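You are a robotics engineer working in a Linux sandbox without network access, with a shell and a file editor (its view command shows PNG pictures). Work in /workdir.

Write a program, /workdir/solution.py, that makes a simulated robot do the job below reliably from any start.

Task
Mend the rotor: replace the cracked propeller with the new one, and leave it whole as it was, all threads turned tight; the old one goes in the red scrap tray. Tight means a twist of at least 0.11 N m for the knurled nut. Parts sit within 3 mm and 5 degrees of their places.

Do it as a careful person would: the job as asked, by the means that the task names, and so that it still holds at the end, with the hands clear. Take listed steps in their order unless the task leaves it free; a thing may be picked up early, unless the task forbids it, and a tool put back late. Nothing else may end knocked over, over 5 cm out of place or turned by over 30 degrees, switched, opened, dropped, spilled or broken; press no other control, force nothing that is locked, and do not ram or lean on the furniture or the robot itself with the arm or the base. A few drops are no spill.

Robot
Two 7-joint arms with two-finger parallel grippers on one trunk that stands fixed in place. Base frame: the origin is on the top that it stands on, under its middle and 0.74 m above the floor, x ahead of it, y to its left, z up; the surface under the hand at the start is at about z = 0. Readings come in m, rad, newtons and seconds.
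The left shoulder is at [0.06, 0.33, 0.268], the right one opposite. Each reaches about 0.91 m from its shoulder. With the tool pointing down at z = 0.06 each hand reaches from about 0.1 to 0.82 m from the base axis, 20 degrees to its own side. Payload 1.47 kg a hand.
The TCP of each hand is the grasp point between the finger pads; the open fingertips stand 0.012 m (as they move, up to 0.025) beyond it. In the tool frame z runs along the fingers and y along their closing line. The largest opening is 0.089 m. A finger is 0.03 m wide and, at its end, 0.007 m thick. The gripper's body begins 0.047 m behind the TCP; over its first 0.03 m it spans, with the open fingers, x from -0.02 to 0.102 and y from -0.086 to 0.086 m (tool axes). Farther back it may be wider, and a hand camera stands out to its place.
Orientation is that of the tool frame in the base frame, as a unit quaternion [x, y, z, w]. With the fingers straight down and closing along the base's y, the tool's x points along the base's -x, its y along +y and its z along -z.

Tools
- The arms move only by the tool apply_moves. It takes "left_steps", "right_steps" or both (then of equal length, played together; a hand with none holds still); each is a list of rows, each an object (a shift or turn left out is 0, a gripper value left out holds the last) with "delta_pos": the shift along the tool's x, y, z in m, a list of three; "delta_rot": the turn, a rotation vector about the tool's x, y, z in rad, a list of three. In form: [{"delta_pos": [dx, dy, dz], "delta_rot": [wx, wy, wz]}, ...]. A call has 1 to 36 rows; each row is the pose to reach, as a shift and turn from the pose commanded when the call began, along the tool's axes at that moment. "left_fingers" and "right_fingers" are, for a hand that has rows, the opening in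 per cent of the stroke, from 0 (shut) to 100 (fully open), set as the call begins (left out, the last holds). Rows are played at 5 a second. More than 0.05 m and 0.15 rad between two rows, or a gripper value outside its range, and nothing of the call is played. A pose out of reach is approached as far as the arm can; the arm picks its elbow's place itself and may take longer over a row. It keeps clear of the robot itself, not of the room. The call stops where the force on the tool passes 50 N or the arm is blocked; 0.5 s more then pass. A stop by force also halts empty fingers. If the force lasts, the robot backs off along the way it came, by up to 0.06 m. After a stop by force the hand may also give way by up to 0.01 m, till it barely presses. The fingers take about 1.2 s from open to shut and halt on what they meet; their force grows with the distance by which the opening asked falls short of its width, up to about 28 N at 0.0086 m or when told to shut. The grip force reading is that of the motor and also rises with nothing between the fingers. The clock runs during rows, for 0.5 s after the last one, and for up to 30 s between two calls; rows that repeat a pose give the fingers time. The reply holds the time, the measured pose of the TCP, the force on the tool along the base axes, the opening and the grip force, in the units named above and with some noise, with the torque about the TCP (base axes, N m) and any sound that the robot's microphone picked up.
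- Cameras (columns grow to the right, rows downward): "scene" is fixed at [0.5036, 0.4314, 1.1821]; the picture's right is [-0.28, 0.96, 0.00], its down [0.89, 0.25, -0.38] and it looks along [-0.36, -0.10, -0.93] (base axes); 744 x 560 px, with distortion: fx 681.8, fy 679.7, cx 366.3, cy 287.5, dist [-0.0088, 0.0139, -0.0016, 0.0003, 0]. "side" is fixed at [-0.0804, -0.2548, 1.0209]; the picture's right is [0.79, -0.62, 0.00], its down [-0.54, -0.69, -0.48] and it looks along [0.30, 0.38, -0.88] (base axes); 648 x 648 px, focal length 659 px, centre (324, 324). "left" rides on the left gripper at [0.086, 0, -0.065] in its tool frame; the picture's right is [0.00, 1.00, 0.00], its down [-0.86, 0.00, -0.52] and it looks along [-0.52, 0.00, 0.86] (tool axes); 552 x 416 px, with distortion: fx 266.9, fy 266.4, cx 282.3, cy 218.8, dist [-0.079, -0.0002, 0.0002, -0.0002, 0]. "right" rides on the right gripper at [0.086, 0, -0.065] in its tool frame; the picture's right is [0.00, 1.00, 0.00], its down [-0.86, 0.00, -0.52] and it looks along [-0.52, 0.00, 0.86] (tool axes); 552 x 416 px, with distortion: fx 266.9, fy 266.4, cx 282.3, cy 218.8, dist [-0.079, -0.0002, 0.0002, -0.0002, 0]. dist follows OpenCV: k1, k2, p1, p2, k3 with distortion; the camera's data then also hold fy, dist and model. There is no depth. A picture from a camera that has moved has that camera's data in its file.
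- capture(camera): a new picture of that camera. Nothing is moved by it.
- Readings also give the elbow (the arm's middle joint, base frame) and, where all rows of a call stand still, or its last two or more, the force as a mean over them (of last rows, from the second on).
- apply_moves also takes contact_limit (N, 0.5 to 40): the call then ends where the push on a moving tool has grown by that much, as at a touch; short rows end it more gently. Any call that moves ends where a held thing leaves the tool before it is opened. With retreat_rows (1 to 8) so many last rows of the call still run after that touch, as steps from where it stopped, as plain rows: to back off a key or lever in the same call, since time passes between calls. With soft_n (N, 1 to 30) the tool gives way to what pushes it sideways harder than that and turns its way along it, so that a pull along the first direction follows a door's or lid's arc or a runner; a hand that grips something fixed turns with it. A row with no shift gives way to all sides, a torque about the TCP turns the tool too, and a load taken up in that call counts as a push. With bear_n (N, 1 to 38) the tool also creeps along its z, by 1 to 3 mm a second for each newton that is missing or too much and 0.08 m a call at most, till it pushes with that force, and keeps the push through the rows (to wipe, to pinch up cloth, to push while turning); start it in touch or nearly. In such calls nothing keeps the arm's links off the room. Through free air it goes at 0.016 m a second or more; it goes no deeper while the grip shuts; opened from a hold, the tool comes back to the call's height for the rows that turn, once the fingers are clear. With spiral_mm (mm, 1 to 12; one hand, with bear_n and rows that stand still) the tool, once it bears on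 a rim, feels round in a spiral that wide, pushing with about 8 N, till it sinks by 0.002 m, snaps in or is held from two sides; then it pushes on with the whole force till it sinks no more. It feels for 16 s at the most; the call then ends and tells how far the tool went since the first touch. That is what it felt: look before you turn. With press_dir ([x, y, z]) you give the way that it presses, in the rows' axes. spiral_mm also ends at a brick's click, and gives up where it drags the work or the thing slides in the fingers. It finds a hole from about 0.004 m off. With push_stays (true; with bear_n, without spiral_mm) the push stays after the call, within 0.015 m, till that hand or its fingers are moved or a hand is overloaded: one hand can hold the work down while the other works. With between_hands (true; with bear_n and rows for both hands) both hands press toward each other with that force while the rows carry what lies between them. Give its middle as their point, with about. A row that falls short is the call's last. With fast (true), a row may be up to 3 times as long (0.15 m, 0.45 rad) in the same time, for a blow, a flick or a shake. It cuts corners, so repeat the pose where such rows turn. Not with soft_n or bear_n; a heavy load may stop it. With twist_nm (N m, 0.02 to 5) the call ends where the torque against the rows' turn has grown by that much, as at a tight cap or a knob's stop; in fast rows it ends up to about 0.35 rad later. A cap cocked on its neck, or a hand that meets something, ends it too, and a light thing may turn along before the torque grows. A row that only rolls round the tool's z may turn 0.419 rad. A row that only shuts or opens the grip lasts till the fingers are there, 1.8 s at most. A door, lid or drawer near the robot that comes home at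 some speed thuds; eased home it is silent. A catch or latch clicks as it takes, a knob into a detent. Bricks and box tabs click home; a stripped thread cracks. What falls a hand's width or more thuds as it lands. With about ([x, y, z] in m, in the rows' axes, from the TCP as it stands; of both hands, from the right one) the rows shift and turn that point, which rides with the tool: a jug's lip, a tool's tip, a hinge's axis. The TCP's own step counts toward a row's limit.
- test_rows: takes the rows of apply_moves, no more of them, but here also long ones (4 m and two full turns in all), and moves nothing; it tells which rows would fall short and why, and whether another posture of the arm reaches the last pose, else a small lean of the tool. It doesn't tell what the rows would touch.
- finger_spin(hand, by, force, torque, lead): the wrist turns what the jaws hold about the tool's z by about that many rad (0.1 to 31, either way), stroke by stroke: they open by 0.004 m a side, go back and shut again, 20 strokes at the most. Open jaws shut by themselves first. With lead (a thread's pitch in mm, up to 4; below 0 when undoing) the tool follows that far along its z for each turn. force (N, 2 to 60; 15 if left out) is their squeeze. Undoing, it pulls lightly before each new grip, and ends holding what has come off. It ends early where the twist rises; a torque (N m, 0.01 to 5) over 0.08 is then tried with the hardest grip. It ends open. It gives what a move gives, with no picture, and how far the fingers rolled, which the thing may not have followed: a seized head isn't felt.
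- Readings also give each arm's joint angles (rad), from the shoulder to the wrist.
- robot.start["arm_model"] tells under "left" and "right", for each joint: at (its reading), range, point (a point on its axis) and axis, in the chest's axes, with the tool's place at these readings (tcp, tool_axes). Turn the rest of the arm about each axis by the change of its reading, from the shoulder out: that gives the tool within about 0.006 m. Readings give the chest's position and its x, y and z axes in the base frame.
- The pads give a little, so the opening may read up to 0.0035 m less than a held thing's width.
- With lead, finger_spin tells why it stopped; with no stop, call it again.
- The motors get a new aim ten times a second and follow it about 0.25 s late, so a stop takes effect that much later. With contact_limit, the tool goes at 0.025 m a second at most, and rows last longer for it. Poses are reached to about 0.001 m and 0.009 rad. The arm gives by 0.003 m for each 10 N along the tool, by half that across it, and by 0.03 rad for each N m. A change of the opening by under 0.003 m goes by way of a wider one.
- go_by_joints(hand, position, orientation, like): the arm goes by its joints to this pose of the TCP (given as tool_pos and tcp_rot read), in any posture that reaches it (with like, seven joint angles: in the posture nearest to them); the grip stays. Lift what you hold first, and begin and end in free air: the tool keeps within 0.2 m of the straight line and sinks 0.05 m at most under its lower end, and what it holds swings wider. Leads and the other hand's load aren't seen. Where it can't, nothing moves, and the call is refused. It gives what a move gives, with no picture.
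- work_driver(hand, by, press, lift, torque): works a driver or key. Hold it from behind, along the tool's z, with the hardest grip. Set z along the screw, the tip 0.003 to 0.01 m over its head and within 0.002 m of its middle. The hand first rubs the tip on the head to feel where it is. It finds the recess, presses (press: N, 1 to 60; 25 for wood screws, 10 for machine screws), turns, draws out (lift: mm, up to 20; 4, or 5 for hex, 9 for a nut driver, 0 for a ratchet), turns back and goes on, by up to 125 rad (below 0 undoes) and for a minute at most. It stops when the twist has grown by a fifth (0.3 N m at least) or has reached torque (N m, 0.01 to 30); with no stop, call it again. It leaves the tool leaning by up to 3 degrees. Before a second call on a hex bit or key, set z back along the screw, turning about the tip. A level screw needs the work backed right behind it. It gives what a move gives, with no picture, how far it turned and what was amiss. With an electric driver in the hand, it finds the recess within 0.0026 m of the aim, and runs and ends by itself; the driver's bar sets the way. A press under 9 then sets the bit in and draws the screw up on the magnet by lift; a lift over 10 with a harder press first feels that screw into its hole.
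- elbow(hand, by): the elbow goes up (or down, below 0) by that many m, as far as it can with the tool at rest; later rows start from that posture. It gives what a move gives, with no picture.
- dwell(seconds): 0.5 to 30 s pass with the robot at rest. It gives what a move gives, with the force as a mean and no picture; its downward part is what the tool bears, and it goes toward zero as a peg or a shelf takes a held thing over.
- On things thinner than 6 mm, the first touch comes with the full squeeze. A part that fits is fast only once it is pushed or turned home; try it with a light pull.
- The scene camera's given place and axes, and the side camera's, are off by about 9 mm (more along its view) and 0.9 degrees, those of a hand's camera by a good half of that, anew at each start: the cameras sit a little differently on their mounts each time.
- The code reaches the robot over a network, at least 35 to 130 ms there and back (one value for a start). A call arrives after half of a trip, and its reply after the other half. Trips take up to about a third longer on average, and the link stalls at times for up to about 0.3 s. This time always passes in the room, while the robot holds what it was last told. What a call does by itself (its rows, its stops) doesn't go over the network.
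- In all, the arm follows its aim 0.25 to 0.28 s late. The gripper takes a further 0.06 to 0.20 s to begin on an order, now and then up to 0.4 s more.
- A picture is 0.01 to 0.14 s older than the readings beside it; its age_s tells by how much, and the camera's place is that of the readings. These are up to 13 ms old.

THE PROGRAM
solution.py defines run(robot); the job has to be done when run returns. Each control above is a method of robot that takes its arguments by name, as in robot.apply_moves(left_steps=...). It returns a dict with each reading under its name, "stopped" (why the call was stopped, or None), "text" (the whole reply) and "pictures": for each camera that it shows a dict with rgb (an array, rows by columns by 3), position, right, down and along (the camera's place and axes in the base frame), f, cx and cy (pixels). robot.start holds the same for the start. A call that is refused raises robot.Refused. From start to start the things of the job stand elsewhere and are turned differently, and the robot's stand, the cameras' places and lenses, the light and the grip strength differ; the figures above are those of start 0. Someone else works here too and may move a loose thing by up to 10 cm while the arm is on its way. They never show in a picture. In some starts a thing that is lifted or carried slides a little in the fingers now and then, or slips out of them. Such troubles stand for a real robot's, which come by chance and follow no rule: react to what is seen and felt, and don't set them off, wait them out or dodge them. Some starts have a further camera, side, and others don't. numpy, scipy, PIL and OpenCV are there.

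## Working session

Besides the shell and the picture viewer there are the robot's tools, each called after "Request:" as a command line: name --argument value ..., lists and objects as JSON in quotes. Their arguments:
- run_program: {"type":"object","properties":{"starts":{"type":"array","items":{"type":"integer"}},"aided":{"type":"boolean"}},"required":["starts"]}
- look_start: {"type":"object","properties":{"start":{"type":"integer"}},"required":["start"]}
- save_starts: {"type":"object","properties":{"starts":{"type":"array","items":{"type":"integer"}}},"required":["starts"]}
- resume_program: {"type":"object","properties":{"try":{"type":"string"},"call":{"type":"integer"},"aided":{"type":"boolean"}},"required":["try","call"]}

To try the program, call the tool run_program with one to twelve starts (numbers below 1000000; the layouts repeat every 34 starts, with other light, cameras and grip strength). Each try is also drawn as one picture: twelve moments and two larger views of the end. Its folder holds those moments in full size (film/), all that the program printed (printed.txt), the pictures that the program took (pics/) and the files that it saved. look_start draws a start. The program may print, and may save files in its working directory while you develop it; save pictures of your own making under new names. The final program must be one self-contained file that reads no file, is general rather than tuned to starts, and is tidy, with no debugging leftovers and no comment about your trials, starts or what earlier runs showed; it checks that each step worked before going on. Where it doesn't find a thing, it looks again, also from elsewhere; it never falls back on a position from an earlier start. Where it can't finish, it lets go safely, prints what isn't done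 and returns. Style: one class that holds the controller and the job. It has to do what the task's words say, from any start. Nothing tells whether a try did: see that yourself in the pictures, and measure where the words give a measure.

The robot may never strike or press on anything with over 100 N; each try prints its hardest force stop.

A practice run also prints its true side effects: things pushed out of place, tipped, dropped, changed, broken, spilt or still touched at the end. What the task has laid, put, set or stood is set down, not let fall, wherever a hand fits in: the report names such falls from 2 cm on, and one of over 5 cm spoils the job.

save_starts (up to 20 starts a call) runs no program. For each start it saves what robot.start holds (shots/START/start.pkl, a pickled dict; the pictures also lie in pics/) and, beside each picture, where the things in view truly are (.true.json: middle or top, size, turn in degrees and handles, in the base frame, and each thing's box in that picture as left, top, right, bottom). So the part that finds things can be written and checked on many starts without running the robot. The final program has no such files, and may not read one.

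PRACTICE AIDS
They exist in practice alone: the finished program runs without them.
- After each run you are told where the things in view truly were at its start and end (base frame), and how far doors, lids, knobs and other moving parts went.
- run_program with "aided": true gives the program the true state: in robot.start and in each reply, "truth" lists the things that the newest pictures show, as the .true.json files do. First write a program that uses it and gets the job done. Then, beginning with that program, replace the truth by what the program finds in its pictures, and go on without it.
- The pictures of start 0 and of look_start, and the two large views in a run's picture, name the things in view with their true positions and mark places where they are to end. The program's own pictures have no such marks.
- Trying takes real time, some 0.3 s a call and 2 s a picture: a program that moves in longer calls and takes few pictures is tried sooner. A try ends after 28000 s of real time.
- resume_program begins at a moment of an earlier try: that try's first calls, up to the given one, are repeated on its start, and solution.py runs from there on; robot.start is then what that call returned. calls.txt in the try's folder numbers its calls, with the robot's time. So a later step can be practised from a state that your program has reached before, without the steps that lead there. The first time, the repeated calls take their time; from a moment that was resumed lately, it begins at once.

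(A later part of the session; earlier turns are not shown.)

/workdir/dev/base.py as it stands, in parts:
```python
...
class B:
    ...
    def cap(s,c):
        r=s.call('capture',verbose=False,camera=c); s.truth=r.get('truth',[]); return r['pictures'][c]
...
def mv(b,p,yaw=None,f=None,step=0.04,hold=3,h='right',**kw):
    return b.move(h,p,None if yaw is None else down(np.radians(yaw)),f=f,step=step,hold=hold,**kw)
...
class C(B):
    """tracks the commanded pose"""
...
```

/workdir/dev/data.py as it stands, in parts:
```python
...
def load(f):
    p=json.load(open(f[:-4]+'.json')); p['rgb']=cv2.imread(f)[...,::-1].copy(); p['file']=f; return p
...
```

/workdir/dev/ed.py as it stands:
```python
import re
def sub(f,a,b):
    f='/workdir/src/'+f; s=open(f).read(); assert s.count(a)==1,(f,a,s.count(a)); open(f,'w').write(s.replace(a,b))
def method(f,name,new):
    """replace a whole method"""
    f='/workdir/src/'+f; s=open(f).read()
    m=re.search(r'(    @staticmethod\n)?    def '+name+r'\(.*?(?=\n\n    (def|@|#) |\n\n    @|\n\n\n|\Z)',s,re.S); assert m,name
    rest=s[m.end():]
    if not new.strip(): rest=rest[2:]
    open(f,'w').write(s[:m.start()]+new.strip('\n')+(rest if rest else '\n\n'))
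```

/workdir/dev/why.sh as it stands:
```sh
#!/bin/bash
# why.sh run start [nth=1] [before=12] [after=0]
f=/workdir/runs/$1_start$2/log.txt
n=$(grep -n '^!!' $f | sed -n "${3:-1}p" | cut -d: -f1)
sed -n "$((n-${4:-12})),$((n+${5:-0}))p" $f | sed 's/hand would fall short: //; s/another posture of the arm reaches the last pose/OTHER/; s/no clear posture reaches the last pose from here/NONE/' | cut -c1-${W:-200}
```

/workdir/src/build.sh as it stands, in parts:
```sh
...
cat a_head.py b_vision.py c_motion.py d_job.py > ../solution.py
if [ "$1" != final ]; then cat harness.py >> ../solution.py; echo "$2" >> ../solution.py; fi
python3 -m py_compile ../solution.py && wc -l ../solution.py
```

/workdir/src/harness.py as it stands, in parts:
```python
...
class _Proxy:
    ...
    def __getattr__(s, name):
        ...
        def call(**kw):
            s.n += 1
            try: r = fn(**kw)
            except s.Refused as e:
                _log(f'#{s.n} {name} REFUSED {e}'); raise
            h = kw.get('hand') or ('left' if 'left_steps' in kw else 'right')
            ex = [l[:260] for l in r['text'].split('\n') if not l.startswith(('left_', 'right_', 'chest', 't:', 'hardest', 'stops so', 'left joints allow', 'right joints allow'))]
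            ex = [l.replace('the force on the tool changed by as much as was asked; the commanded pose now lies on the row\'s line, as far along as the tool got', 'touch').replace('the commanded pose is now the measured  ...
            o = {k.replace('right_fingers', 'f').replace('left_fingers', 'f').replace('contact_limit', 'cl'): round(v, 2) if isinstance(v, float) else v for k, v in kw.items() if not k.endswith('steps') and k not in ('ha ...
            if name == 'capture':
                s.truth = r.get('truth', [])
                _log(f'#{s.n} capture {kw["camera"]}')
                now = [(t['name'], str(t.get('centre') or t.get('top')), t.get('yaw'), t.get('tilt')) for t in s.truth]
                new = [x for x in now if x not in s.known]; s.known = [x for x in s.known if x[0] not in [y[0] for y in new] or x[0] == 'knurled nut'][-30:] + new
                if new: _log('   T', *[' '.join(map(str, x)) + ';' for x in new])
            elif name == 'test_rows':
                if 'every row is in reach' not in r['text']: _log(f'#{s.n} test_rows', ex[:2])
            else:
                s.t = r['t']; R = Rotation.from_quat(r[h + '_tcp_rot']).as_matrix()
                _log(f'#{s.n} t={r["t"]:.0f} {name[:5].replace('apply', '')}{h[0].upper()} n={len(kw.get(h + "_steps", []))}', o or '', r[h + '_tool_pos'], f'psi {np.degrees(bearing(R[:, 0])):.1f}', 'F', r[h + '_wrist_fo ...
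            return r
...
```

```bash
cd /workdir; W=230 dev/why.sh 037 16 1 40 60
```

```text
   = hole_pair left [0.16   0.0813 2.88  ] 0.0130 0.0200 -> [[0.1851 0.0777] [0.1401 0.0903]]
#268 t=527 L n=17  [0.16, 0.0812, 0.0613] psi 41.8 F [-0.5, -0.2, 0.0] Mz 0.01 op 0.0434 
#269 capture left
   = hole_pair left [0.16   0.0813 2.88  ] 0.0130 0.0200 -> [[0.1803 0.0705] [0.1348 0.0832]]
   = calibrate <lambda> [0.16   0.0813 2.88  ] 0.0130 [-0.0220,0.0220] [0.103 0.103 0.063 0.063 0.063] 0.4000 -> [0.1623 0.079  2.8678]
   mount [ 1.227  -2.7403  6.2937  2.1464  3.6896  1.8916]
#270 t=530 L n=8  [0.1606, 0.0813, 0.0624] psi -15.4 F [0.2, -0.3, -0.1] Mz -0.01 op 0.0434 
#271 t=531 L n=3 {'cl': 5} [0.1619, 0.0788, 0.0683] psi -15.4 F [0.0, 0.2, 0.6] Mz -0.04 op 0.0434 
#272 capture left
   = hole_pair left [0.1623 0.079  2.8678] 0.0130 0.0200 -> [[0.1834 0.073 ] [0.141  0.0847]]
   = measure left cracked propeller [0.1623 0.079  2.8678] -> [0.1622 0.0789 2.8724]
#273 t=532 L n=3  [0.1618, 0.0789, 0.0682] psi -15.4 F [-0.9, 0.6, 0.9] Mz 0.0 op 0.0434 
#274 t=534 L n=1 {'cl': 5} [0.1621, 0.0789, 0.0331] psi -15.4 F [1.0, 0.1, 0.5] Mz 0.01 op 0.0434 
#275 t=536 L n=3 {'cl': 4} [0.1627, 0.0795, 0.0282] psi -15.4 F [-0.1, 0.6, -0.5] Mz 0.01 op 0.0434 
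#276 capture left
   = hole_pair left [0.1622 0.0789 2.8724] 0.0130 0.0060 -> [[0.1833 0.0729] [0.1403 0.0849]]
   = measure left cracked propeller [0.1622 0.0789 2.8724] -> [0.1618 0.0789 2.8693]
>> grasp cracked propeller 0.0000
#277 t=538 L n=5 {'f': 0.0} [0.1627, 0.0797, 0.0281] psi -15.4 F [-0.8, 0.2, 1.0] Mz -0.03 op 0.0262 
>> draw_out [0.1622 0.0789 2.8724]
#278 t=540 L n=5  [0.1625, 0.0785, 0.1692] psi -15.4 F [0.4, -0.2, 0.5] Mz 0.01 op 0.0262 
#280 t=544 L n=13  [0.3202, 0.2604, 0.1688] psi 86.2 F [0.5, 0.7, -1.3] Mz -0.03 op 0.0262 
#281 t=549 L n=18  [0.1682, 0.6893, 0.1689] psi -172.5 F [0.1, 0.6, -0.4] Mz -0.01 op 0.0262 
#282 capture left
   T cracked propeller [0.169, 0.689, 0.145] -173.0 0;
   = measure left tray [0.168  0.6884 1.7   ] -> [0.1795 0.7195 1.6508]
#284 t=551 L n=1  [0.1684, 0.689, 0.1698] psi -172.5 F [0.0, 0.8, -0.3] Mz -0.01 op 0.0262 
#285 t=554 L n=14  [0.1795, 0.7194, 0.1696] psi 94.7 F [0.1, 0.3, 0.4] Mz 0.04 op 0.0262 
#286 t=560 L n=6 {'cl': 4} [0.1797, 0.7202, 0.0671] psi 94.7 F [-0.2, -0.6, -1.7] Mz -0.03 op 0.0262 
#287 capture left
   T cracked propeller [0.18, 0.72, 0.04] 95.0 1;
   = hole_pair left [0.1797 0.7202 1.6512] 0.0520 0.0200 -> [[0.1819 0.704 ] [0.1783 0.7467]]
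   = measure left cracked propeller [0.1797 0.7202 1.6512] 0.0390 -> [0.1801 0.7254 1.6552]
   = in_hand -> [0.0004 0.0052]
   offset [5.1433 0.8396] lift 0.0281
#288 t=561 L n=3  [0.1791, 0.7151, 0.0674] psi 94.7 F [0.1, 0.7, -0.2] Mz 0.0 op 0.0262 
>> lower 0.0040
#289 t=563 L n=1 {'cl': 4} [0.1795, 0.7153, 0.0401] psi 94.7 F [-0.5, -0.8, -0.9] Mz -0.04 op 0.0262 
#290 t=564 L n=14 {'cl': 3} [0.1798, 0.7155, 0.0381] psi 94.7 F [0.6, 0.4, -0.5] Mz -0.02 op 0.0262 ['row 4 (left hand): touch']
#291 t=565 L n=1  [0.1794, 0.7159, 0.0628] psi 94.6 F [0.5, -0.2, -0.9] Mz 0.01 op 0.0262 
!! lower: RuntimeError the cracked propeller did not come to rest at the right height
>> scrap
#292 t=566 L n=4  [0.1801, 0.7126, 0.1706] psi 94.6 F [1.0, 0.2, 0.0] Mz 0.01 op 0.0262 
#294 t=571 L n=14  [0.1806, 0.7193, 0.1701] psi -175.5 F [0.6, 0.5, -1.1] Mz 0.03 op 0.0262 
#295 capture left
   T cracked propeller [0.181, 0.719, 0.143] -175.0 1;
   = measure left tray [0.1795 0.7195 1.6508] -> [0.1787 0.7226 1.6512]
#297 t=576 L n=14  [0.1793, 0.7228, 0.1692] psi 94.5 F [0.0, 0.2, -1.4] Mz -0.01 op 0.0262 
#298 t=581 L n=6 {'cl': 4} [0.1791, 0.7224, 0.065] psi 94.6 F [-0.3, -0.2, 0.1] Mz -0.02 op 0.0262 
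#299 capture left
   T cracked propeller [0.179, 0.722, 0.038] 95.0 1;
   = hole_pair left [0.1791 0.7224 1.651 ] 0.0499 0.0200 -> [[0.1814 0.7063] [0.178  0.749 ]]
   = measure left cracked propeller [0.1791 0.7224 1.651 ] 0.0369 -> [0.1797 0.7277 1.6517]
   = in_hand -> [0.0006 0.0053]
   offset [5.2026 1.0409] lift 0.0281
#300 t=582 L n=3  [0.1795, 0.7176, 0.065] psi 94.6 F [0.0, 0.1, 0.0] Mz -0.01 op 0.0262 
>> lower 0.0040
#301 t=584 L n=1 {'cl': 4} [0.1789, 0.7177, 0.0382] psi 94.6 F [0.0, -0.3, -0.3] Mz 0.01 op 0.0262 
#302 t=586 L n=14 {'cl': 3} [0.179, 0.7179, 0.0381] psi 94.6 F [-0.2, 0.3, -0.1] Mz 0.0 op 0.0262 ['row 4 (left hand): touch']
#303 t=586 L n=1  [0.1779, 0.7154, 0.0612] psi 94.5 F [0.4, -0.2, -0.5] Mz 0.01 op 0.0262 
!! lower: RuntimeError the cracked propeller did not come to rest at the right height
>> scrap
#304 t=588 L n=4  [0.1803, 0.7184, 0.1473] psi 94.6 F [-0.8, 0.5, 2.1] Mz 0.01 op 0.0 ['row 4 (left hand): the held thing left the tool; c=m']
!! scrap: RuntimeError the cracked propeller slipped out of the fingers
>> scrap
>> use left
>> pick_up cracked propeller
#305 t=589 L n=1  [0.1794, 0.7155, 0.1675] psi 94.6 F [-0.6, -0.6, -0.2] Mz 0.0 op 0.0 
#306 t=591 L n=5 {'f': 49.44} [0.1794, 0.7156, 0.1672] psi 94.6 F [0.7, 1.0, 0.2] Mz 0.0 op 0.0441 
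#308 t=592 L n=3  [0.1794, 0.7156, 0.1672] psi 94.6 F [-0.2, 0.2, -0.1] Mz 0.0 op 0.0441 
#309 capture left
   T cracked propeller [0.174, 0.713, 0.011] 96.0 0;
   = hole_pair left [0.1803 0.7184 1.6515] 0.0130 0.0200 -> [[0.1774 0.6882] [0.1726 0.7331]]
   = measure left cracked propeller [0.1803 0.7184 1.6515] -> [0.175  0.7107 1.6772]
#310 t=598 L n=5 {'cl': 5} [0.1734, 0.709, 0.0667] psi 96.2 F [0.0, 0.3, 0.5] Mz 0.04 op 0.0441 
#311 capture left
   = hole_pair left [0.175  0.7107 1.6772] 0.0130 0.0200 -> [[0.1777 0.6864] [0.1727 0.7322]]
   = measure left cracked propeller [0.175  0.7107 1.6772] -> [0.1752 0.7093 1.6786]
#312 t=599 L n=3  [0.1739, 0.7082, 0.0658] psi 96.2 F [0.5, -0.1, 0.2] Mz -0.04 op 0.0441 
#313 t=602 L n=1 {'cl': 5} [0.1756, 0.7085, 0.0277] psi 96.0 F [0.0, 0.5, 2.3] Mz 0.01 op 0.0441 
#314 t=603 L n=3 {'cl': 4} [0.1754, 0.7082, 0.0277] psi 96.2 F [0.3, -0.4, 1.2] Mz 0.01 op 0.0441 ['row 2 (left hand): touch']
#315 capture left
   T cracked propeller [0.174, 0.713, 0.01] 96.0 0;
   = hole_pair left [0.1752 0.7093 1.6786] 0.0130 0.0060 -> [[0.1778 0.6847] [0.1726 0.7317]]
   = measure left cracked propeller [0.1752 0.7093 1.6786] -> [0.1752 0.7082 1.6817]
>> grasp cracked propeller 0.0000
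#316 t=605 L n=5 {'f': 0.0} [0.1752, 0.7086, 0.0291] psi 96.3 F [-2.0, 0.1, 5.7] Mz -0.03 op 0.026 
>> draw_out [0.1752 0.7093 1.6786]
#317 t=607 L n=5  [0.1762, 0.708, 0.1713] psi 96.2 F [0.4, 0.4, -0.2] Mz -0.03 op 0.026 
#319 t=611 L n=14  [0.1778, 0.7206, 0.1709] psi -175.4 F [1.3, -0.2, -0.2] Mz -0.02 op 0.026 
#320 capture left
   T cracked propeller [0.174, 0.72, 0.152] -175.0 0; red scrap tray [0.175, 0.722, 0.004] -85.0 None; scrap tray [0.175, 0.722, 0.015] -85.0 0;
   = measure left tray [0.1787 0.7226 1.6512] -> [0.1801 0.7228 1.6528]
#322 t=616 L n=14  [0.1804, 0.7209, 0.17] psi 94.6 F [0.4, -0.7, -0.3] Mz 0.01 op 0.026 
#323 t=621 L n=6 {'cl': 4} [0.181, 0.7208, 0.0684] psi 94.6 F [-0.1, 0.3, 0.2] Mz -0.03 op 0.026 
#324 capture left
   T cracked propeller [0.181, 0.725, 0.05] 95.0 0;
   = hole_pair left [0.181  0.7208 1.6525] 0.0523 0.0200 -> [[0.1835 0.6963] [0.1793 0.7438]]
   = measure left cracked propeller [0.181  0.7208 1.6525] 0.0393 -> [0.1814 0.7201 1.6595]
   = in_hand -> [ 0.0004 -0.0007]
   offset [-0.7762  0.3769] lift 0.0291
```

```bash
cd /workdir; ls runs/037_start19 runs/037_start2 | tr '\n' ' '; W=200 dev/why.sh 037 19 1 22 -14; W=200 dev/why.sh 037 16 4 12 8; python3 - <<'E'
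import pickle,glob,numpy as np
np.set_printoptions(precision=3,suppress=True,linewidth=200)
for d in ('037_start19','037_start2','037_start3'):
  for f in sorted(glob.glob(f'/workdir/runs/{d}/state*.pkl')):
    s=pickle.load(open(f,'rb'))['_state']
    print(f[-15:],np.array(s['right_tool_pos']),np.array(s['right_joint angles']),np.array(s['right_elbow']))
E
```

```text
runs/037_start19: calls.txt film film.png log.txt pics printed.txt solution.py state01_21.pkl state02_46.pkl state03_46.pkl state04_63.pkl state05_81.pkl state06_144.pkl state07_205.pkl state08_222.pkl state09_240.pkl state10_290.pkl state11_319.pkl  runs/037_start2: calls.txt film film.png log.txt pics printed.txt solution.py state01_21.pkl state02_50.pkl state03_50.pkl state04_69.pkl state05_89.pkl state06_151.pkl state07_212.pkl state08_240.pkl state09_258.pkl state10_310.pkl state11_362.pkl    offset [ 1.8712 -1.1152] lift 0.0251
#314 t=592 R n=3  [0.2428, 0.2974, 0.108] psi 90.0 F [0.7, 0.3, -1.1] Mz -0.01 op 0.0262 
#315 t=595 R n=30 {'cl': 4} [0.2444, 0.2998, 0.0955] psi 90.0 F [0.3, -0.4, 0.1] Mz 0.01 op 0.0262 ['row 11: touch']
#316 t=599 R n=5 {'bear_n': 10, 'spiral_mm': 4} [0.2442, 0.2979, 0.0673] psi 89.8 F [1.1, -0.7, 1.1] Mz 0.01 op 0.0262 ['went: [0.0003, -0.0017, -0.0282]', 'row 5: it sank and bears again, or is held 
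#317 t=601 R n=5 {'f': 49.44} [0.2439, 0.2979, 0.0672] psi 89.8 F [-0.7, 0.6, -0.3] Mz 0.0 op 0.0436 
#318 t=602 R n=2  [0.2462, 0.2985, 0.1175] psi 89.8 F [-0.1, -0.6, 0.7] Mz -0.01 op 0.0436 
#319 capture right
   T new propeller [0.245, 0.3, 0.049] 90.0 0;
>> fit plate
#379 t=725 R n=3  [0.2447, 0.2992, 0.1062] psi 90.1 F [-0.6, 0.1, -0.6] Mz 0.01 op 0.0261 
#380 t=732 R n=30 {'cl': 4} [0.2449, 0.3002, 0.0672] psi 90.1 F [-0.2, -0.4, -0.1] Mz -0.06 op 0.0261 ['row 30: touch']
#381 t=734 R n=5 {'f': 49.44} [0.2449, 0.3002, 0.0671] psi 90.1 F [-0.3, 0.7, -0.3] Mz 0.01 op 0.0436 
#382 t=735 R n=2  [0.2422, 0.299, 0.1152] psi 90.1 F [-0.7, 0.2, -0.4] Mz -0.01 op 0.0436 
#383 capture right
   T new propeller [0.245, 0.3, 0.049] -90.0 0;
>> fit plate
>> use right
>> pick_up plate
#385 t=736 R n=2  [0.2436, 0.2992, 0.1685] psi 90.2 F [-0.7, 0.3, 0.5] Mz -0.02 op 0.0436 
#386 t=739 R n=5 {'f': 89.89} [0.2446, 0.2995, 0.1694] psi 90.1 F [-0.8, -0.2, 0.2] Mz -0.02 op 0.0794 
#388 t=742 R n=9  [0.3187, -0.0328, 0.1712] psi 54.0 F [0.2, -0.7, 0.5] Mz -0.01 op 0.0794 ['the right forearm leant on something, up to 83 N', 'row 9: the arm was blocked (forearm on something outsid
!! pick_up: RuntimeError the arm was stopped on its way
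>> fit plate
>> use right
>> pick_up plate
#389 t=744 R n=5 {'f': 89.89} [0.3191, -0.0314, 0.1725] psi 54.3 F [0.4, 0.1, 1.2] Mz 0.05 op 0.0794 ['the right forearm leant on something, up to 33 N']
#391 t=746 R n=3  [0.3808, -0.0383, 0.1718] psi 34.6 F [-0.1, -0.8, -0.6] Mz 0.0 op 0.0794 ['the right forearm leant on something, up to 45 N']
#392 t=747 R n=1  [0.3809, -0.0384, 0.1705] psi 34.4 F [-0.2, -0.6, -0.2] Mz 0.02 op 0.0794 
#393 t=749 R n=5  [0.4604, -0.0412, 0.1708] psi 15.2 F [-0.3, 0.4, -0.2] Mz 0.0 op 0.0794 
#394 capture right
/state01_21.pkl [0.387 0.061 0.33 ] [ 0.862  0.105  0.014  1.623 -0.002  1.412  2.347] [ 0.113 -0.268  0.557]
/state02_46.pkl [0.244 0.3   0.17 ] [ 1.065  0.738  0.356  1.19  -0.251  1.253  0.398] [ 0.156 -0.119  0.451]
/state03_46.pkl [0.244 0.3   0.17 ] [ 1.065  0.738  0.356  1.19  -0.251  1.253  0.398] [ 0.156 -0.119  0.451]
/state04_63.pkl [0.38  0.198 0.17 ] [ 0.984  0.552  0.054  1.454 -0.031  1.138  1.557] [ 0.168 -0.163  0.492]
/state05_81.pkl [0.244 0.299 0.132] [ 1.058  0.763  0.347  1.26  -0.262  1.159  0.41 ] [ 0.162 -0.113  0.445]
state06_144.pkl [0.462 0.119 0.17 ] [ 0.944  0.499 -0.129  1.536  0.07   1.112  2.37 ] [ 0.178 -0.184  0.503]
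state07_205.pkl [0.459 0.04  0.17 ] [ 0.621  0.298  0.141  1.834 -0.052  1.009  0.78 ] [ 0.169 -0.246  0.534]
state08_222.pkl [ 0.381 -0.022  0.17 ] [ 0.716 -0.014  0.047  2.232  0.003  0.922  1.548] [ 0.094 -0.296  0.56 ]
state09_240.pkl [0.158 0.08  0.169] [ 0.6   -0.119  0.723  2.318  0.096  0.913 -1.351] [ 0.043 -0.3    0.564]
state10_290.pkl [ 0.524 -0.209  0.399] [ 0.019  0.04   0.243  1.504 -0.01   1.6    0.01 ] [ 0.121 -0.317  0.561]
state11_319.pkl [0.246 0.298 0.117] [ 0.787  0.916  0.815  1.251 -0.661  1.239  0.038] [ 0.212 -0.124  0.418]
/state01_21.pkl [0.387 0.061 0.33 ] [ 0.862  0.103  0.014  1.625 -0.002  1.412  2.354] [ 0.115 -0.266  0.553]
/state02_50.pkl [0.245 0.294 0.171] [ 1.037  0.723  0.384  1.22  -0.264  1.248  0.384] [ 0.161 -0.121  0.453]
/state03_50.pkl [0.245 0.294 0.171] [ 1.037  0.723  0.384  1.22  -0.264  1.248  0.384] [ 0.161 -0.121  0.453]
/state04_69.pkl [0.359 0.161 0.169] [ 0.41   0.515  0.75   1.672 -0.386  1.108 -1.641] [ 0.207 -0.227  0.502]
/state05_89.pkl [0.246 0.299 0.132] [ 1.044  0.766  0.367  1.26  -0.276  1.159  0.398] [ 0.165 -0.115  0.444]
state06_151.pkl [0.239 0.059 0.169] [ 0.768 -0.07   0.368  2.295  0.033  0.909  0.325] [ 0.064 -0.3    0.566]
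state07_212.pkl [ 0.404 -0.038  0.169] [0.504 0.003 0.197 2.217 0.005 0.916 0.684] [ 0.102 -0.294  0.561]
state08_240.pkl [ 0.421 -0.119  0.171] [ 0.154 -0.11   0.367  2.33   0.052  0.911 -2.138] [ 0.074 -0.306  0.563]
state09_258.pkl [0.159 0.06  0.17 ] [ 0.637 -0.197  0.667  2.384  0.154  0.911 -0.641] [ 0.027 -0.314  0.562]
state10_310.pkl [ 0.525 -0.209  0.401] [ 0.115  0.044  0.14   1.496 -0.002  1.604 -0.002] [ 0.123 -0.316  0.558]
state11_362.pkl [0.244 0.301 0.12 ] [ 0.738  0.981  0.942  1.222 -0.768  1.299  0.063] [ 0.225 -0.122  0.406]
/state01_20.pkl [0.462 0.029 0.332] [ 0.862  0.222 -0.155  1.471  0.033  1.454  2.325] [ 0.141 -0.249  0.542]
/state02_45.pkl [0.25 0.25 0.17] [ 1.019  0.545  0.307  1.491 -0.176  1.134  0.349] [ 0.15  -0.153  0.491]
/state03_45.pkl [0.25 0.25 0.17] [ 1.019  0.545  0.307  1.491 -0.176  1.134  0.349] [ 0.15  -0.153  0.491]
/state04_62.pkl [0.161 0.04  0.171] [ 1.119 -0.218  0.182  2.442  0.051  0.916  1.253] [ 0.046 -0.339  0.565]
/state05_80.pkl [0.245 0.252 0.132] [ 1.002  0.588  0.337  1.541 -0.215  1.052  0.38 ] [ 0.155 -0.151  0.483]
state06_143.pkl [0.4   0.18  0.168] [ 0.548  0.6    0.579  1.487 -0.346  1.147 -1.169] [ 0.218 -0.2    0.483]
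state07_204.pkl [0.177 0.141 0.168] [ 0.356  0.206  1.014  2.086 -0.216  0.948 -2.176] [ 0.126 -0.259  0.55 ]
state08_223.pkl [ 0.422 -0.139  0.17 ] [ 0.646 -0.129 -0.161  2.358 -0.019  0.909 -2.377] [ 0.077 -0.326  0.565]
state09_242.pkl [ 0.359 -0.059  0.168] [ 0.826 -0.145 -0.091  2.382 -0.012  0.899 -0.565] [ 0.072 -0.325  0.566]
state10_294.pkl [ 0.525 -0.208  0.4  ] [ 0.513  0.042 -0.267  1.499  0.014  1.6   -0.005] [ 0.123 -0.312  0.561]
state11_323.pkl [0.244 0.251 0.115] [ 1.052  0.597  0.265  1.566 -0.175  1.004 -0.208] [ 0.149 -0.148  0.484]
state12_349.pkl [0.243 0.25  0.127] [ 0.895  0.613  0.473  1.557 -0.307  1.047  1.452] [ 0.169 -0.154  0.479]
state13_417.pkl [0.246 0.271 0.102] [ 1.121  0.674  0.199  1.468 -0.143  1.012  1.44 ] [ 0.144 -0.126  0.463]
state14_485.pkl [0.244 0.227 0.102] [ 1.072  0.531  0.215  1.705 -0.138  0.918  1.37 ] [ 0.141 -0.156  0.497]
state15_498.pkl [0.248 0.27  0.17 ] [ 0.918  0.651  0.496  1.368 -0.316  1.201 -0.002] [ 0.17  -0.144  0.472]
state16_511.pkl [0.242 0.229 0.173] [ 0.822  0.496  0.541  1.609 -0.279  1.11  -0.002] [ 0.163 -0.179  0.502]
state17_532.pkl [0.245 0.249 0.181] [ 0.89   0.553  0.487  1.489 -0.271  1.166  1.408] [ 0.162 -0.165  0.491]
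```

```bash
cd /workdir; python3 - <<'E'
import sys; sys.path.insert(0,'dev')
from ed import *
sub('harness.py',"'op', r[h + '_opening'], ex or '')","'op', r[h + '_opening'], ex or '', 'q', *[f'{a:.2f}' for a in r[h + '_joint angles'][:4]], 'E', *[f'{a:.2f}' for a in r[h + '_elbow']])")
E
cat > solution.py <<'E'
import sys; sys.path.insert(0,'/workdir/dev')
from base import *
def run(robot):
    b=C(robot)
    def show(): print('   q',b.last['right_joint angles'],'E',b.last['right_elbow'])
    show()
    mv(b,[0.245,0.3,0.17],hold=0,verbose=False); show()
    p0=np.array([0.245,0.3,0.17]); p1=np.array([0.32,-0.055,0.17])
    for s in (0.3,0.5,0.7,0.8,0.9,1.0):
        r=mv(b,p0+s*(p1-p0),90+45*s-180,hold=1); show()
        if r['stopped']: break
    b.cap('scene'); b.cap('side')
    r=b.call('elbow',hand='right',by=0.2); show()
E
sed -n 318,322p runs/037_start19/calls.txt | cut -c1-200
```

```text
318 602.1 s apply_moves
319 602.2 s capture
320 602.4 s test_rows
321 603.5 s apply_moves
322 605.9 s apply_moves
```

Request:
resume_program --try "037_start19" --call 319 --aided true

```text
start 19: the program ran to its end; ended at 613 s after 10 calls; force stops 0; side effects: none; picture: runs/038_start19/film.png
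truly, at the start (base frame, m): new propeller middle [0.251, 0.155, 0.007], turned -32.0 degrees; clamp plate middle [0.245, 0.3, 0.059], turned -90.0 degrees; spinner middle [0.245, 0.3, 0.091], turned -90.0 degrees; cracked propeller middle [0.245, 0.3, 0.049], turned -90.0 degrees; red scrap tray top [0.261, 0.738, 0.004], turned -71.0 degrees; rotor leaflet middle [0.57, 0.397, 0.133], turned -87.0 degrees; scrap tray middle [0.261, 0.738, 0.015], turned -71.0 degrees
truly, at the end (base frame, m): new propeller middle [0.245, 0.3, 0.049], turned 90.0 degrees; clamp plate middle [0.382, -0.02, 0.004], turned -135.0 degrees; knurled nut middle [0.461, 0.122, 0.01], turned 160.0 degrees; knurled nut middle [0.461, 0.041, 0.01], turned -110.0 degrees; spinner middle [0.38, 0.2, 0.028], turned -120.0 degrees; cracked propeller middle [0.265, 0.74, 0.011], turned 110.0 degrees; red scrap tray top [0.261, 0.738, 0.004], turned -71.0 degrees; scrap tray middle [0.261, 0.738, 0.015], turned -71.0 degrees; notepad middle [0.64, -0.27, 0.004], turned -96.0 degrees
   q [0.787, 0.916, 0.815, 1.25, -0.661, 1.239, 0.038] E [0.2133, -0.1232, 0.4169]
   q [0.81, 0.867, 0.829, 1.166, -0.618, 1.349, 0.009] E [0.2022, -0.1242, 0.4303]
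apply_moves {} t 604.6 [[0.2684, 0.1912, 0.1683], [0.1, 0.0, 0.3], [-0.04, -0.02, 0.0], 0.0436, 0.1] yaw -76.8 [] 0.9s
   q [0.356, 0.59, 1.028, 1.728, -0.548, 1.143, -0.255] E [0.2168, -0.2222, 0.4943]
apply_moves {} t 605.8 [[0.2821, 0.1191, 0.1677], [-0.4, 0.7, 0.1], [-0.04, 0.0, -0.01], 0.0436, 0.1] yaw -67.6 [] 0.8s
   q [0.005, 0.429, 1.225, 1.995, -0.471, 1.045, -0.513] E [0.1977, -0.2823, 0.528]
apply_moves {} t 607.0 [[0.2966, 0.0491, 0.1679], [1.0, 0.0, -0.3], [0.01, -0.02, -0.02], 0.0436, 0.2] yaw -58.5 [] 0.8s
   q [-0.525, 0.291, 1.6, 2.213, -0.36, 0.967, -0.834] E [0.1583, -0.3265, 0.549]
apply_moves {} t 608.0 [[0.3052, 0.0152, 0.1683], [-0.3, -0.5, 0.0], [0.0, 0.01, 0.02], 0.0436, 0.1] yaw -54.1 [] 0.7s
   q [-0.784, 0.377, 1.805, 2.293, -0.442, 0.984, -0.904] E [0.1652, -0.3609, 0.5456]
apply_moves {} t 609.0 [[0.3107, -0.019, 0.1708], [-0.1, -0.3, -0.2], [-0.01, 0.01, 0.01], 0.0436, 0.1] yaw -49.5 [] 0.6s
   q [-0.951, 0.499, 1.929, 2.363, -0.545, 1.035, -0.955] E [0.1725, -0.4029, 0.5328]
apply_moves {} t 610.8 [[0.3117, -0.0291, 0.172], [0.5, 0.2, -0.1], [-0.01, -0.03, 0.01], 0.0436, 0.1] yaw -47.0 ['the right forearm leant on something, up to 85 N', 'stopped in row 2 (right hand): the arm was blocked (forearm on something outside); the commanded pos'] 1.0s
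   q [-1.056, 0.466, 2.007, 2.389, -0.508, 1.019, -1.044] E [0.158, -0.4049, 0.5413]
elbow {'hand': 'right', 'by': 0.2} t 612.5 [[0.3116, -0.0292, 0.172], [-0.7, -0.4, -0.1], [-0.04, -0.03, 0.01], 0.0436, 0.0] yaw -47.0 ['right hand out of reach, approached as far as the arm can: row 1'] 0.8s
   q [-1.822, 0.208, 2.71, 2.414, -0.117, 0.918, -1.353] E [0.0765, -0.3503, 0.5642]
```

```bash
cd /workdir; cat > solution.py <<'E'
import sys; sys.path.insert(0,'/workdir/dev')
from base import *
def run(robot):
    b=C(robot)
    def show(): print('   q',b.last['right_joint angles'],'E',b.last['right_elbow'])
    show()
    mv(b,[0.245,0.3,0.17],hold=0,verbose=False); show()
    r=b.call('elbow',hand='right',by=0.2); show()
    r=b.call('elbow',hand='right',by=0.2); show()
    r=b.call('elbow',hand='right',by=0.01); show()
    p0=np.array([0.245,0.3,0.17]); p1=np.array([0.32,-0.055,0.17])
    for s in (0.3,0.5,0.7,1.0):
        r=mv(b,p0+s*(p1-p0),90+45*s-180,hold=1); show()
        if r['stopped']: break
    r=b.call('elbow',hand='right',by=0.2); show()
    r=mv(b,p0,-90,hold=1); show()
    r=mv(b,p0,0,hold=1); show()
    r=mv(b,p0,-90,hold=1); show()
    r=mv(b,p0,-180,hold=1); show()
    r=mv(b,p0,-270,hold=1); show()
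    r=b.call('elbow',hand='right',by=0.2); show()
E
```

```text
(no output)
```

Request:
resume_program --try "037_start19" --call 319 --aided true

```text
start 19: the program ran to its end; ended at 630 s after 15 calls; force stops 0; side effects: none; picture: runs/039_start19/film.png
truly, at the start (base frame, m): new propeller middle [0.251, 0.155, 0.007], turned -32.0 degrees; clamp plate middle [0.245, 0.3, 0.059], turned -90.0 degrees; spinner middle [0.245, 0.3, 0.091], turned -90.0 degrees; cracked propeller middle [0.245, 0.3, 0.049], turned -90.0 degrees; red scrap tray top [0.261, 0.738, 0.004], turned -71.0 degrees; rotor leaflet middle [0.57, 0.397, 0.133], turned -87.0 degrees; scrap tray middle [0.261, 0.738, 0.015], turned -71.0 degrees
truly, at the end (base frame, m): new propeller middle [0.245, 0.3, 0.049], turned 90.0 degrees; clamp plate middle [0.382, -0.02, 0.004], turned -135.0 degrees; knurled nut middle [0.461, 0.122, 0.01], turned 160.0 degrees; knurled nut middle [0.461, 0.041, 0.01], turned -110.0 degrees; spinner middle [0.38, 0.2, 0.028], turned -120.0 degrees; cracked propeller middle [0.265, 0.74, 0.011], turned 110.0 degrees; red scrap tray top [0.261, 0.738, 0.004], turned -71.0 degrees; rotor leaflet middle [0.57, 0.397, 0.133], turned -87.0 degrees; scrap tray middle [0.261, 0.738, 0.015], turned -71.0 degrees
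0.7s
   q [1.133, 0.724, 0.244, 1.192, -0.173, 1.244, -0.197] E [0.1483, -0.1149, 0.4544]
apply_moves {} t 608.0 [[0.2681, 0.1913, 0.1678], [0.3, 0.2, -0.2], [0.02, 0.04, 0.0], 0.0435, 0.0] yaw -76.5 [] 1.2s
   q [0.923, 0.372, 0.307, 1.754, -0.126, 1.035, -0.531] E [0.1407, -0.1999, 0.5217]
apply_moves {} t 609.2 [[0.2822, 0.1191, 0.1677], [0.8, -0.9, -0.7], [0.05, -0.01, -0.02], 0.0435, 0.0] yaw -67.4 [] 1.0s
   q [0.805, 0.173, 0.321, 2.019, -0.066, 0.956, -0.806] E [0.1169, -0.2468, 0.5496]
apply_moves {} t 610.4 [[0.2967, 0.0491, 0.168], [0.7, 0.4, 0.3], [0.01, 0.0, -0.01], 0.0435, 0.2] yaw -58.6 [] 0.7s
   q [0.719, -0.003, 0.295, 2.227, 0.0, 0.918, -1.107] E [0.0866, -0.2869, 0.5605]
apply_moves {} t 611.8 [[0.3188, -0.0562, 0.1669], [-0.2, -0.5, 0.4], [-0.01, 0.0, 0.01], 0.0435, 0.0] yaw -45.0 [] 0.9s
   q [0.642, -0.236, 0.166, 2.471, 0.049, 0.901, -1.581] E [0.0414, -0.3333, 0.5648]
elbow {'hand': 'right', 'by': 0.2} t 612.7 [[0.3189, -0.0561, 0.1669], [-0.5, -0.1, 0.5], [0.01, -0.03, -0.02], 0.0435, 0.0] yaw -45.0 ['right hand out of reach, approached as far as the arm can: row 1'] 0.5s
   q [0.642, -0.236, 0.166, 2.471, 0.049, 0.901, -1.581] E [0.0414, -0.3333, 0.5648]
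apply_moves {} t 615.6 [[0.2421, 0.3003, 0.1709], [-0.4, -0.2, 0.1], [-0.01, 0.05, 0.01], 0.0435, 0.0] yaw -89.7 [] 1.7s
   q [1.121, 0.73, 0.269, 1.183, -0.185, 1.253, -0.195] E [0.1472, -0.1144, 0.4534]
apply_moves {} t 619.0 [[0.2431, 0.2996, 0.1696], [0.4, -0.2, 0.7], [0.0, 0.0, 0.01], 0.0435, 0.1] yaw -0.1 [] 2.1s
   q [0.956, 0.775, 0.541, 1.185, -0.387, 1.279, -1.662] E [0.1742, -0.1208, 0.4478]
apply_moves {} t 622.5 [[0.2425, 0.2993, 0.169], [0.5, 0.5, 0.2], [0.0, 0.0, 0.02], 0.0435, 0.0] yaw -90.2 [] 2.1s
   q [1.11, 0.728, 0.281, 1.192, -0.192, 1.25, -0.185] E [0.1479, -0.1157, 0.4531]
apply_moves {} t 625.9 [[0.2439, 0.2992, 0.1693], [0.0, -0.3, -0.1], [-0.04, 0.01, -0.01], 0.0435, 0.1] yaw -179.9 [] 2.0s
   q [1.274, 0.709, 0.019, 1.199, -0.01, 1.234, 1.29] E [0.1298, -0.1082, 0.4553]
apply_moves {} t 629.3 [[0.2437, 0.3001, 0.1697], [-0.2, 0.2, 0.3], [0.02, -0.03, -0.01], 0.0435, 0.0] yaw 89.9 [] 2.6s
   q [1.468, 0.724, -0.286, 1.199, 0.201, 1.239, 2.758] E [0.099, -0.0992, 0.4556]
elbow {'hand': 'right', 'by': 0.2} t 630.2 [[0.2436, 0.3001, 0.1695], [0.2, 0.4, 0.2], [0.02, -0.01, -0.02], 0.0435, 0.1] yaw 90.0 ['right hand out of reach, approached as far as the arm can: row 1'] 0.5s
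   q [1.468, 0.724, -0.286, 1.199, 0.201, 1.239, 2.758] E [0.099, -0.0992, 0.4556]
```

```bash
cd /workdir; W=170 dev/why.sh 037 2 1 14 16; W=170 dev/why.sh 037 29 1 14 14
```

```text
#211 capture right
   T knurled nut [0.402, -0.038, 0.01] -108.0 0; notepad [0.64, -0.27, 0.004] -96.0 0;
   = measure right second nut [ 0.4   -0.04   0.006] -> [ 0.4026 -0.0389  0.006 ]
#212 t=396 R n=3  [0.4036, -0.0385, 0.1694] psi 0.8 F [1.2, -0.2, 0.1] Mz 0.0 op 0.0395 
>> take_off plate
>> lift_off plate
#213 t=398 R n=5 {'f': 89.89} [0.4033, -0.0385, 0.1701] psi 0.8 F [0.0, 0.0, 0.7] Mz -0.01 op 0.0794 
#215 t=400 R n=3  [0.3217, -0.038, 0.1691] psi 0.8 F [0.4, 0.3, 0.4] Mz -0.01 op 0.0794 
#216 t=403 R n=11  [0.2451, 0.3011, 0.1706] psi 0.8 F [1.1, -0.5, 0.7] Mz -0.03 op 0.0794 
#217 t=407 R n=3 {'cl': 5} [0.2474, 0.3012, 0.0849] psi 0.8 F [-0.4, -0.9, -0.8] Mz -0.02 op 0.0794 
#218 t=408 R n=3 {'cl': 4} [0.2461, 0.3004, 0.0805] psi 0.8 F [0.1, 0.0, 0.6] Mz -0.02 op 0.0794 
>> grasp plate 0.0550
#219 t=411 R n=5 {'f': 0.0} [0.2463, 0.297, 0.0847] psi 0.6 F [-3.1, -17.4, 10.7] Mz 0.05 op 0.0559 
#220 t=413 R n=5 {'f': 89.89} [0.2463, 0.2969, 0.0846] psi 0.6 F [0.4, 0.2, -0.2] Mz 0.0 op 0.0796 
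!! grasp: RuntimeError the fingers did not shut on the plate
>> take_off plate
>> lift_off plate
#222 t=415 R n=3  [0.2456, 0.2996, 0.1703] psi 0.6 F [-0.4, 0.7, -0.8] Mz -0.03 op 0.0796 
#223 t=416 R n=5 {'f': 89.89} [0.246, 0.2988, 0.1709] psi 0.6 F [-0.3, 0.3, -0.9] Mz 0.01 op 0.0796 
#225 t=418 R n=3  [0.2454, 0.2997, 0.1717] psi 0.6 F [0.0, -0.3, -0.5] Mz 0.04 op 0.0796 
#226 t=422 R n=3 {'cl': 5} [0.2455, 0.3018, 0.0828] psi 0.6 F [-0.3, -0.8, -0.4] Mz 0.04 op 0.0796 
#227 t=423 R n=3 {'cl': 4} [0.2447, 0.3015, 0.0788] psi 0.6 F [0.2, 0.1, 0.5] Mz -0.02 op 0.0796 
>> grasp plate 0.0550
#228 t=425 R n=5 {'f': 0.0} [0.2449, 0.3006, 0.0803] psi 0.5 F [-0.5, -3.2, 3.0] Mz -0.02 op 0.064 
#229 t=431 R n=24 {'cl': 25} [0.2443, 0.3002, 0.1163] psi 0.6 F [-0.3, -0.2, -0.4] Mz -0.01 op 0.064 
#231 t=432 R n=2  [0.2439, 0.2985, 0.1737] psi 0.6 F [-0.3, 0.2, -0.9] Mz 0.02 op 0.064 
>> park [right]
   = free_places plate [right] -> [[ 0.42   -0.12    4.1948],[ 0.4    -0.16    4.4566],[ 0.38   -0.12    4.1948],[ 0.18   0.16  -1.303],[ 0.4     0.04   -1.5647]]
#233 t=438 R n=19  [0.3808, -0.1005, 0.1715] psi 150.5 F [-0.4, 1.0, -0.7] Mz -0.01 op 0.064 
#234 t=439 R n=4  [0.4205, -0.1198, 0.1726] psi 150.5 F [0.7, 0.6, -0.2] Mz 0.03 op 0.064 
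>> lower 0.0000 0.0080
#272 t=512 L n=3 {'cl': 5} [0.1603, 0.0599, 0.0685] psi -45.5 F [0.0, -0.4, -1.0] Mz -0.02 op 0.0436 
#273 capture left
   = hole_pair left [0.1603 0.0605 2.346 ] 0.0130 0.0200 -> [[0.176  0.0446] [0.1453 0.0759]]
   = measure left cracked propeller [0.1603 0.0605 2.346 ] -> [0.1606 0.0603 2.3463]
#274 t=514 L n=3  [0.1602, 0.06, 0.0684] psi -45.5 F [-0.2, 0.7, -0.2] Mz 0.02 op 0.0436 
#275 t=516 L n=1 {'cl': 5} [0.1589, 0.0605, 0.0295] psi -45.5 F [0.0, -0.3, -0.9] Mz 0.01 op 0.0436 
#276 t=517 L n=3 {'cl': 4} [0.1603, 0.0607, 0.0262] psi -45.5 F [-0.1, 0.4, 0.2] Mz -0.04 op 0.0436 
#277 capture left
   = hole_pair left [0.1606 0.0603 2.3463] 0.0130 0.0060 -> [[0.1758 0.0446] [0.1448 0.0764]]
   = measure left cracked propeller [0.1606 0.0603 2.3463] -> [0.1603 0.0605 2.3429]
>> grasp cracked propeller 0.0000
#278 t=520 L n=5 {'f': 0.0} [0.1603, 0.0606, 0.0263] psi -45.5 F [-0.9, -1.0, 0.5] Mz 0.0 op 0.0262 
>> draw_out [0.1606 0.0603 2.3463]
#279 t=521 L n=5  [0.162, 0.061, 0.169] psi -45.5 F [-0.7, 0.3, -0.1] Mz 0.02 op 0.0 ['row 5 (left hand): the held thing left the tool; c=m']
!! pick_up: RuntimeError the cracked propeller slipped out of the fingers
>> scrap
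>> use left
>> pick_up cracked propeller
#280 t=523 L n=5 {'f': 49.44} [0.1618, 0.0612, 0.1688] psi -45.6 F [-0.1, 0.5, -0.4] Mz -0.02 op 0.0445 
#282 t=524 L n=3  [0.1615, 0.0609, 0.1699] psi -45.6 F [0.5, -0.4, 0.0] Mz 0.01 op 0.0445 
#283 capture left
   T cracked propeller [0.158, 0.062, 0.007] -53.0 0;
   = hole_pair left [ 0.162   0.061  -0.7948] 0.0130 0.0200 -> [[0.1444 0.0784] [0.1707 0.0438]]
   = measure left cracked propeller [ 0.162   0.061  -0.7948] -> [ 0.1576  0.0611 -0.92  ]
#284 t=529 L n=5 {'cl': 5} [0.1557, 0.0616, 0.0662] psi -52.7 F [-0.1, 1.0, -0.1] Mz -0.02 op 0.0445 
#285 capture left
   = hole_pair left [ 0.1576  0.0611 -0.92  ] 0.0130 0.0200 -> [[0.1444 0.0783] [0.1712 0.0437]]
   = measure left cracked propeller [ 0.1576  0.0611 -0.92  ] -> [ 0.1578  0.061  -0.9128]
#286 t=531 L n=3  [0.157, 0.0608, 0.0663] psi -52.7 F [0.1, -0.2, -0.2] Mz 0.01 op 0.0445 
```

```bash
cd /workdir; grep -n 'T .*spinner' runs/037_start29/log.txt | sed 's/.*\(spinner [^;]*\);.*/\1/' | tr '\n' '|'; echo; tail -42 runs/037_start29/log.txt | cut -c1-190
```

```text
spinner [0.245, 0.3, 0.091] -90.0 0|spinner [0.461, 0.0, 0.028] -95.0 0|spinner [0.245, 0.3, 0.091] -95.0 0|
#512 t=977 R n=5 {'f': 34.04} [0.2457, 0.3209, 0.1701] psi 83.7 F [1.2, 0.4, 0.0] Mz -0.03 op 0.0307 
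#514 t=979 R n=6  [0.2441, 0.3008, 0.1701] psi 41.5 F [0.1, 0.7, 1.2] Mz -0.02 op 0.0307 
#515 t=980 R n=1  [0.2442, 0.3009, 0.1699] psi 41.7 F [0.0, -1.3, 0.1] Mz 0.02 op 0.0307 
#516 t=982 R n=8  [0.2446, 0.2787, 0.1699] psi -0.3 F [0.6, 0.5, 0.6] Mz 0.0 op 0.0307 
   = reach_nut second nut -> [-1.5045,1.4955]
#519 t=983 R n=4  [0.2461, 0.2813, 0.1224] psi -0.3 F [0.1, 0.0, 1.0] Mz 0.02 op 0.0307 
#520 t=985 R n=1 {'cl': 5} [0.2448, 0.2817, 0.1008] psi -0.3 F [0.3, 0.6, 0.5] Mz 0.02 op 0.0307 
#521 t=986 R n=5  [0.2441, 0.2804, 0.1022] psi 85.9 F [-0.8, 0.1, 0.1] Mz -0.02 op 0.0307 
#522 t=999 fingeR n=0 {'by': 1.5, 'force': 30, 'torque': 0.16, 'lead': 1} [0.2457, 0.2805, 0.1021] psi 77.3 F [1.0, 0.6, 0.0] Mz 0.0 op 0.0334 ['fingers rolled: 0.035', 'strokes: 2', 'stoppe
#524 t=1000 R n=2  [0.2436, 0.2792, 0.1711] psi 77.3 F [0.6, -0.3, -0.1] Mz 0.0 op 0.0334 
>> fit spinner
>> use right
>> pick_up spinner
#525 t=1002 R n=5 {'f': 60.67} [0.2444, 0.2786, 0.171] psi 77.3 F [1.1, 0.5, -0.8] Mz 0.0 op 0.0537 
#527 t=1004 R n=7  [0.3232, 0.0253, 0.1697] psi 38.7 F [0.0, 0.1, -0.9] Mz -0.01 op 0.0537 
#528 t=1005 R n=1  [0.3221, 0.025, 0.1683] psi 38.8 F [1.4, -0.2, 0.1] Mz 0.04 op 0.0537 
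#529 t=1007 R n=7  [0.4609, 0.0029, 0.1702] psi 0.2 F [-0.9, 0.0, 0.3] Mz -0.02 op 0.0537 
#530 capture right
   T knurled nut [0.245, 0.322, 0.073] 163.0 0; knurled nut [0.245, 0.278, 0.073] -29.0 0;
   = measure right spinner [0.46   0.0007 0.0095] -> [0.462  0.0005 0.0095]
#531 t=1011 R n=4 {'cl': 5} [0.4618, -0.0, 0.1109] psi 0.2 F [-0.5, 0.7, -0.2] Mz 0.01 op 0.0537 
#532 capture right
   = measure right spinner [0.462  0.0005 0.0095] -> [0.4606 0.0003 0.0095]
#533 t=1012 R n=3  [0.4606, -0.0005, 0.1101] psi 0.2 F [-0.1, -0.6, -0.5] Mz 0.02 op 0.0537 
#534 t=1014 R n=2 {'cl': 5} [0.4613, -0.0015, 0.0716] psi 0.2 F [-0.2, 0.0, 0.5] Mz 0.02 op 0.0537 
#535 t=1016 R n=3 {'cl': 4} [0.4622, -0.0, 0.0669] psi 0.2 F [0.6, 0.2, -0.4] Mz -0.02 op 0.0537 
>> grasp spinner 0.0000
#536 t=1018 R n=5 {'f': 0.0} [0.4622, -0.0, 0.0669] psi 0.2 F [0.0, -0.4, 0.4] Mz 0.02 op 0.0239 
#537 t=1019 R n=4  [0.4586, -0.0007, 0.1713] psi 0.2 F [-0.7, -0.1, -0.7] Mz -0.01 op 0.0239 
#539 t=1022 R n=5  [0.3197, 0.0195, 0.1687] psi 0.2 F [-0.3, 0.3, -0.7] Mz -0.03 op 0.0239 
#540 t=1024 R n=12  [0.2455, 0.3005, 0.1705] psi 0.6 F [-0.6, -0.3, -0.7] Mz -0.02 op 0.0239 
#541 t=1026 R n=3 {'cl': 4} [0.2452, 0.3006, 0.1582] psi 0.6 F [-0.6, 0.1, -0.6] Mz 0.0 op 0.0239 
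   = in_hand -> [0. 0.]
   offset [0. 0.] lift 0.0669
#542 t=1027 R n=3  [0.2455, 0.2994, 0.1585] psi 0.6 F [0.6, -0.3, -0.5] Mz -0.01 op 0.0239 
#543 t=1031 R n=21 {'cl': 4} [0.2458, 0.3003, 0.1353] psi 0.6 F [0.7, -0.3, 0.5] Mz 0.0 op 0.0239 ['row 17: touch']
#544 t=1033 R n=5 {'bear_n': 10, 'spiral_mm': 4} [0.2463, 0.3001, 0.1308] psi 0.6 F [0.0, -0.4, 0.1] Mz 0.04 op 0.0239 ['went: [0.0001, -0.0003, -0.0007]', 'heard: snap', 'row 5: it sank and
#545 t=1035 R n=5 {'f': 60.67} [0.2463, 0.3001, 0.1308] psi 0.6 F [-0.6, 0.1, 0.1] Mz -0.02 op 0.0542 
#546 t=1036 R n=2  [0.2455, 0.2992, 0.1812] psi 0.6 F [-0.1, 0.0, -0.2] Mz 0.01 op 0.0542 
#547 capture right
   T spinner [0.245, 0.3, 0.091] -95.0 0;
#549 t=1037 R n=2  [0.2465, 0.3006, 0.2374] psi 0.6 F [0.1, 1.2, -0.5] Mz 0.03 op 0.0542 
```

```bash
cd /workdir; python3 - <<'E'
import json
t=json.load(open('shots/0/pics/000_scene.true.json')) if __import__('os').path.exists('shots/0/pics/000_scene.true.json') else None
print({k:v for k,v in t.items() if k!='things'})
for x in t['things']: print(x)
E
ls runs/037_start29/pics | tail -8
```

```text
{'time_s': 0.0}
{'name': 'new propeller', 'centre': [0.201, -0.092, 0.007], 'size': [0.34, 0.034, 0.013], 'yaw': 48.0, 'tilt': 0, 'foot_top_z': [0.0, 0.013], 'box': [105, 246, 185, 392]}
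{'name': 'spinner', 'centre': [0.195, 0.25, 0.091], 'size': [0.074, 0.074, 0.055], 'yaw': -90.0, 'tilt': 0, 'foot_top_z': [0.064, 0.119], 'box': [295, 326, 339, 370]}
{'name': 'cracked propeller', 'centre': [0.195, 0.25, 0.049], 'size': [0.34, 0.034, 0.013], 'yaw': -90.0, 'tilt': 0, 'foot_top_z': [0.042, 0.055], 'box': [227, 325, 345, 365]}
{'name': 'red scrap tray', 'top': [0.154, 0.679, 0.004], 'size': [0.362, 0.092], 'yaw': -88.0}
{'name': 'rotor leaflet', 'centre': [0.468, 0.302, 0.133], 'size': [0.42, 0.193, 0.265], 'yaw': -70.0, 'tilt': 0, 'foot_top_z': [0.0, 0.265], 'box': [119, 453, 449, 574]}
506_right.json
506_right.png
585_right.json
585_right.png
587_right.json
587_right.png
603_right.json
603_right.png
```

```bash
cd /workdir; python3 - <<'E'
import cv2,numpy as np
ims=[cv2.imread(f'runs/037_start29/pics/{n}_right.png') for n in (585,587,603)]
cv2.imwrite('/tmp/a.png',np.hstack(ims))
E
```

```text
(no output)
```

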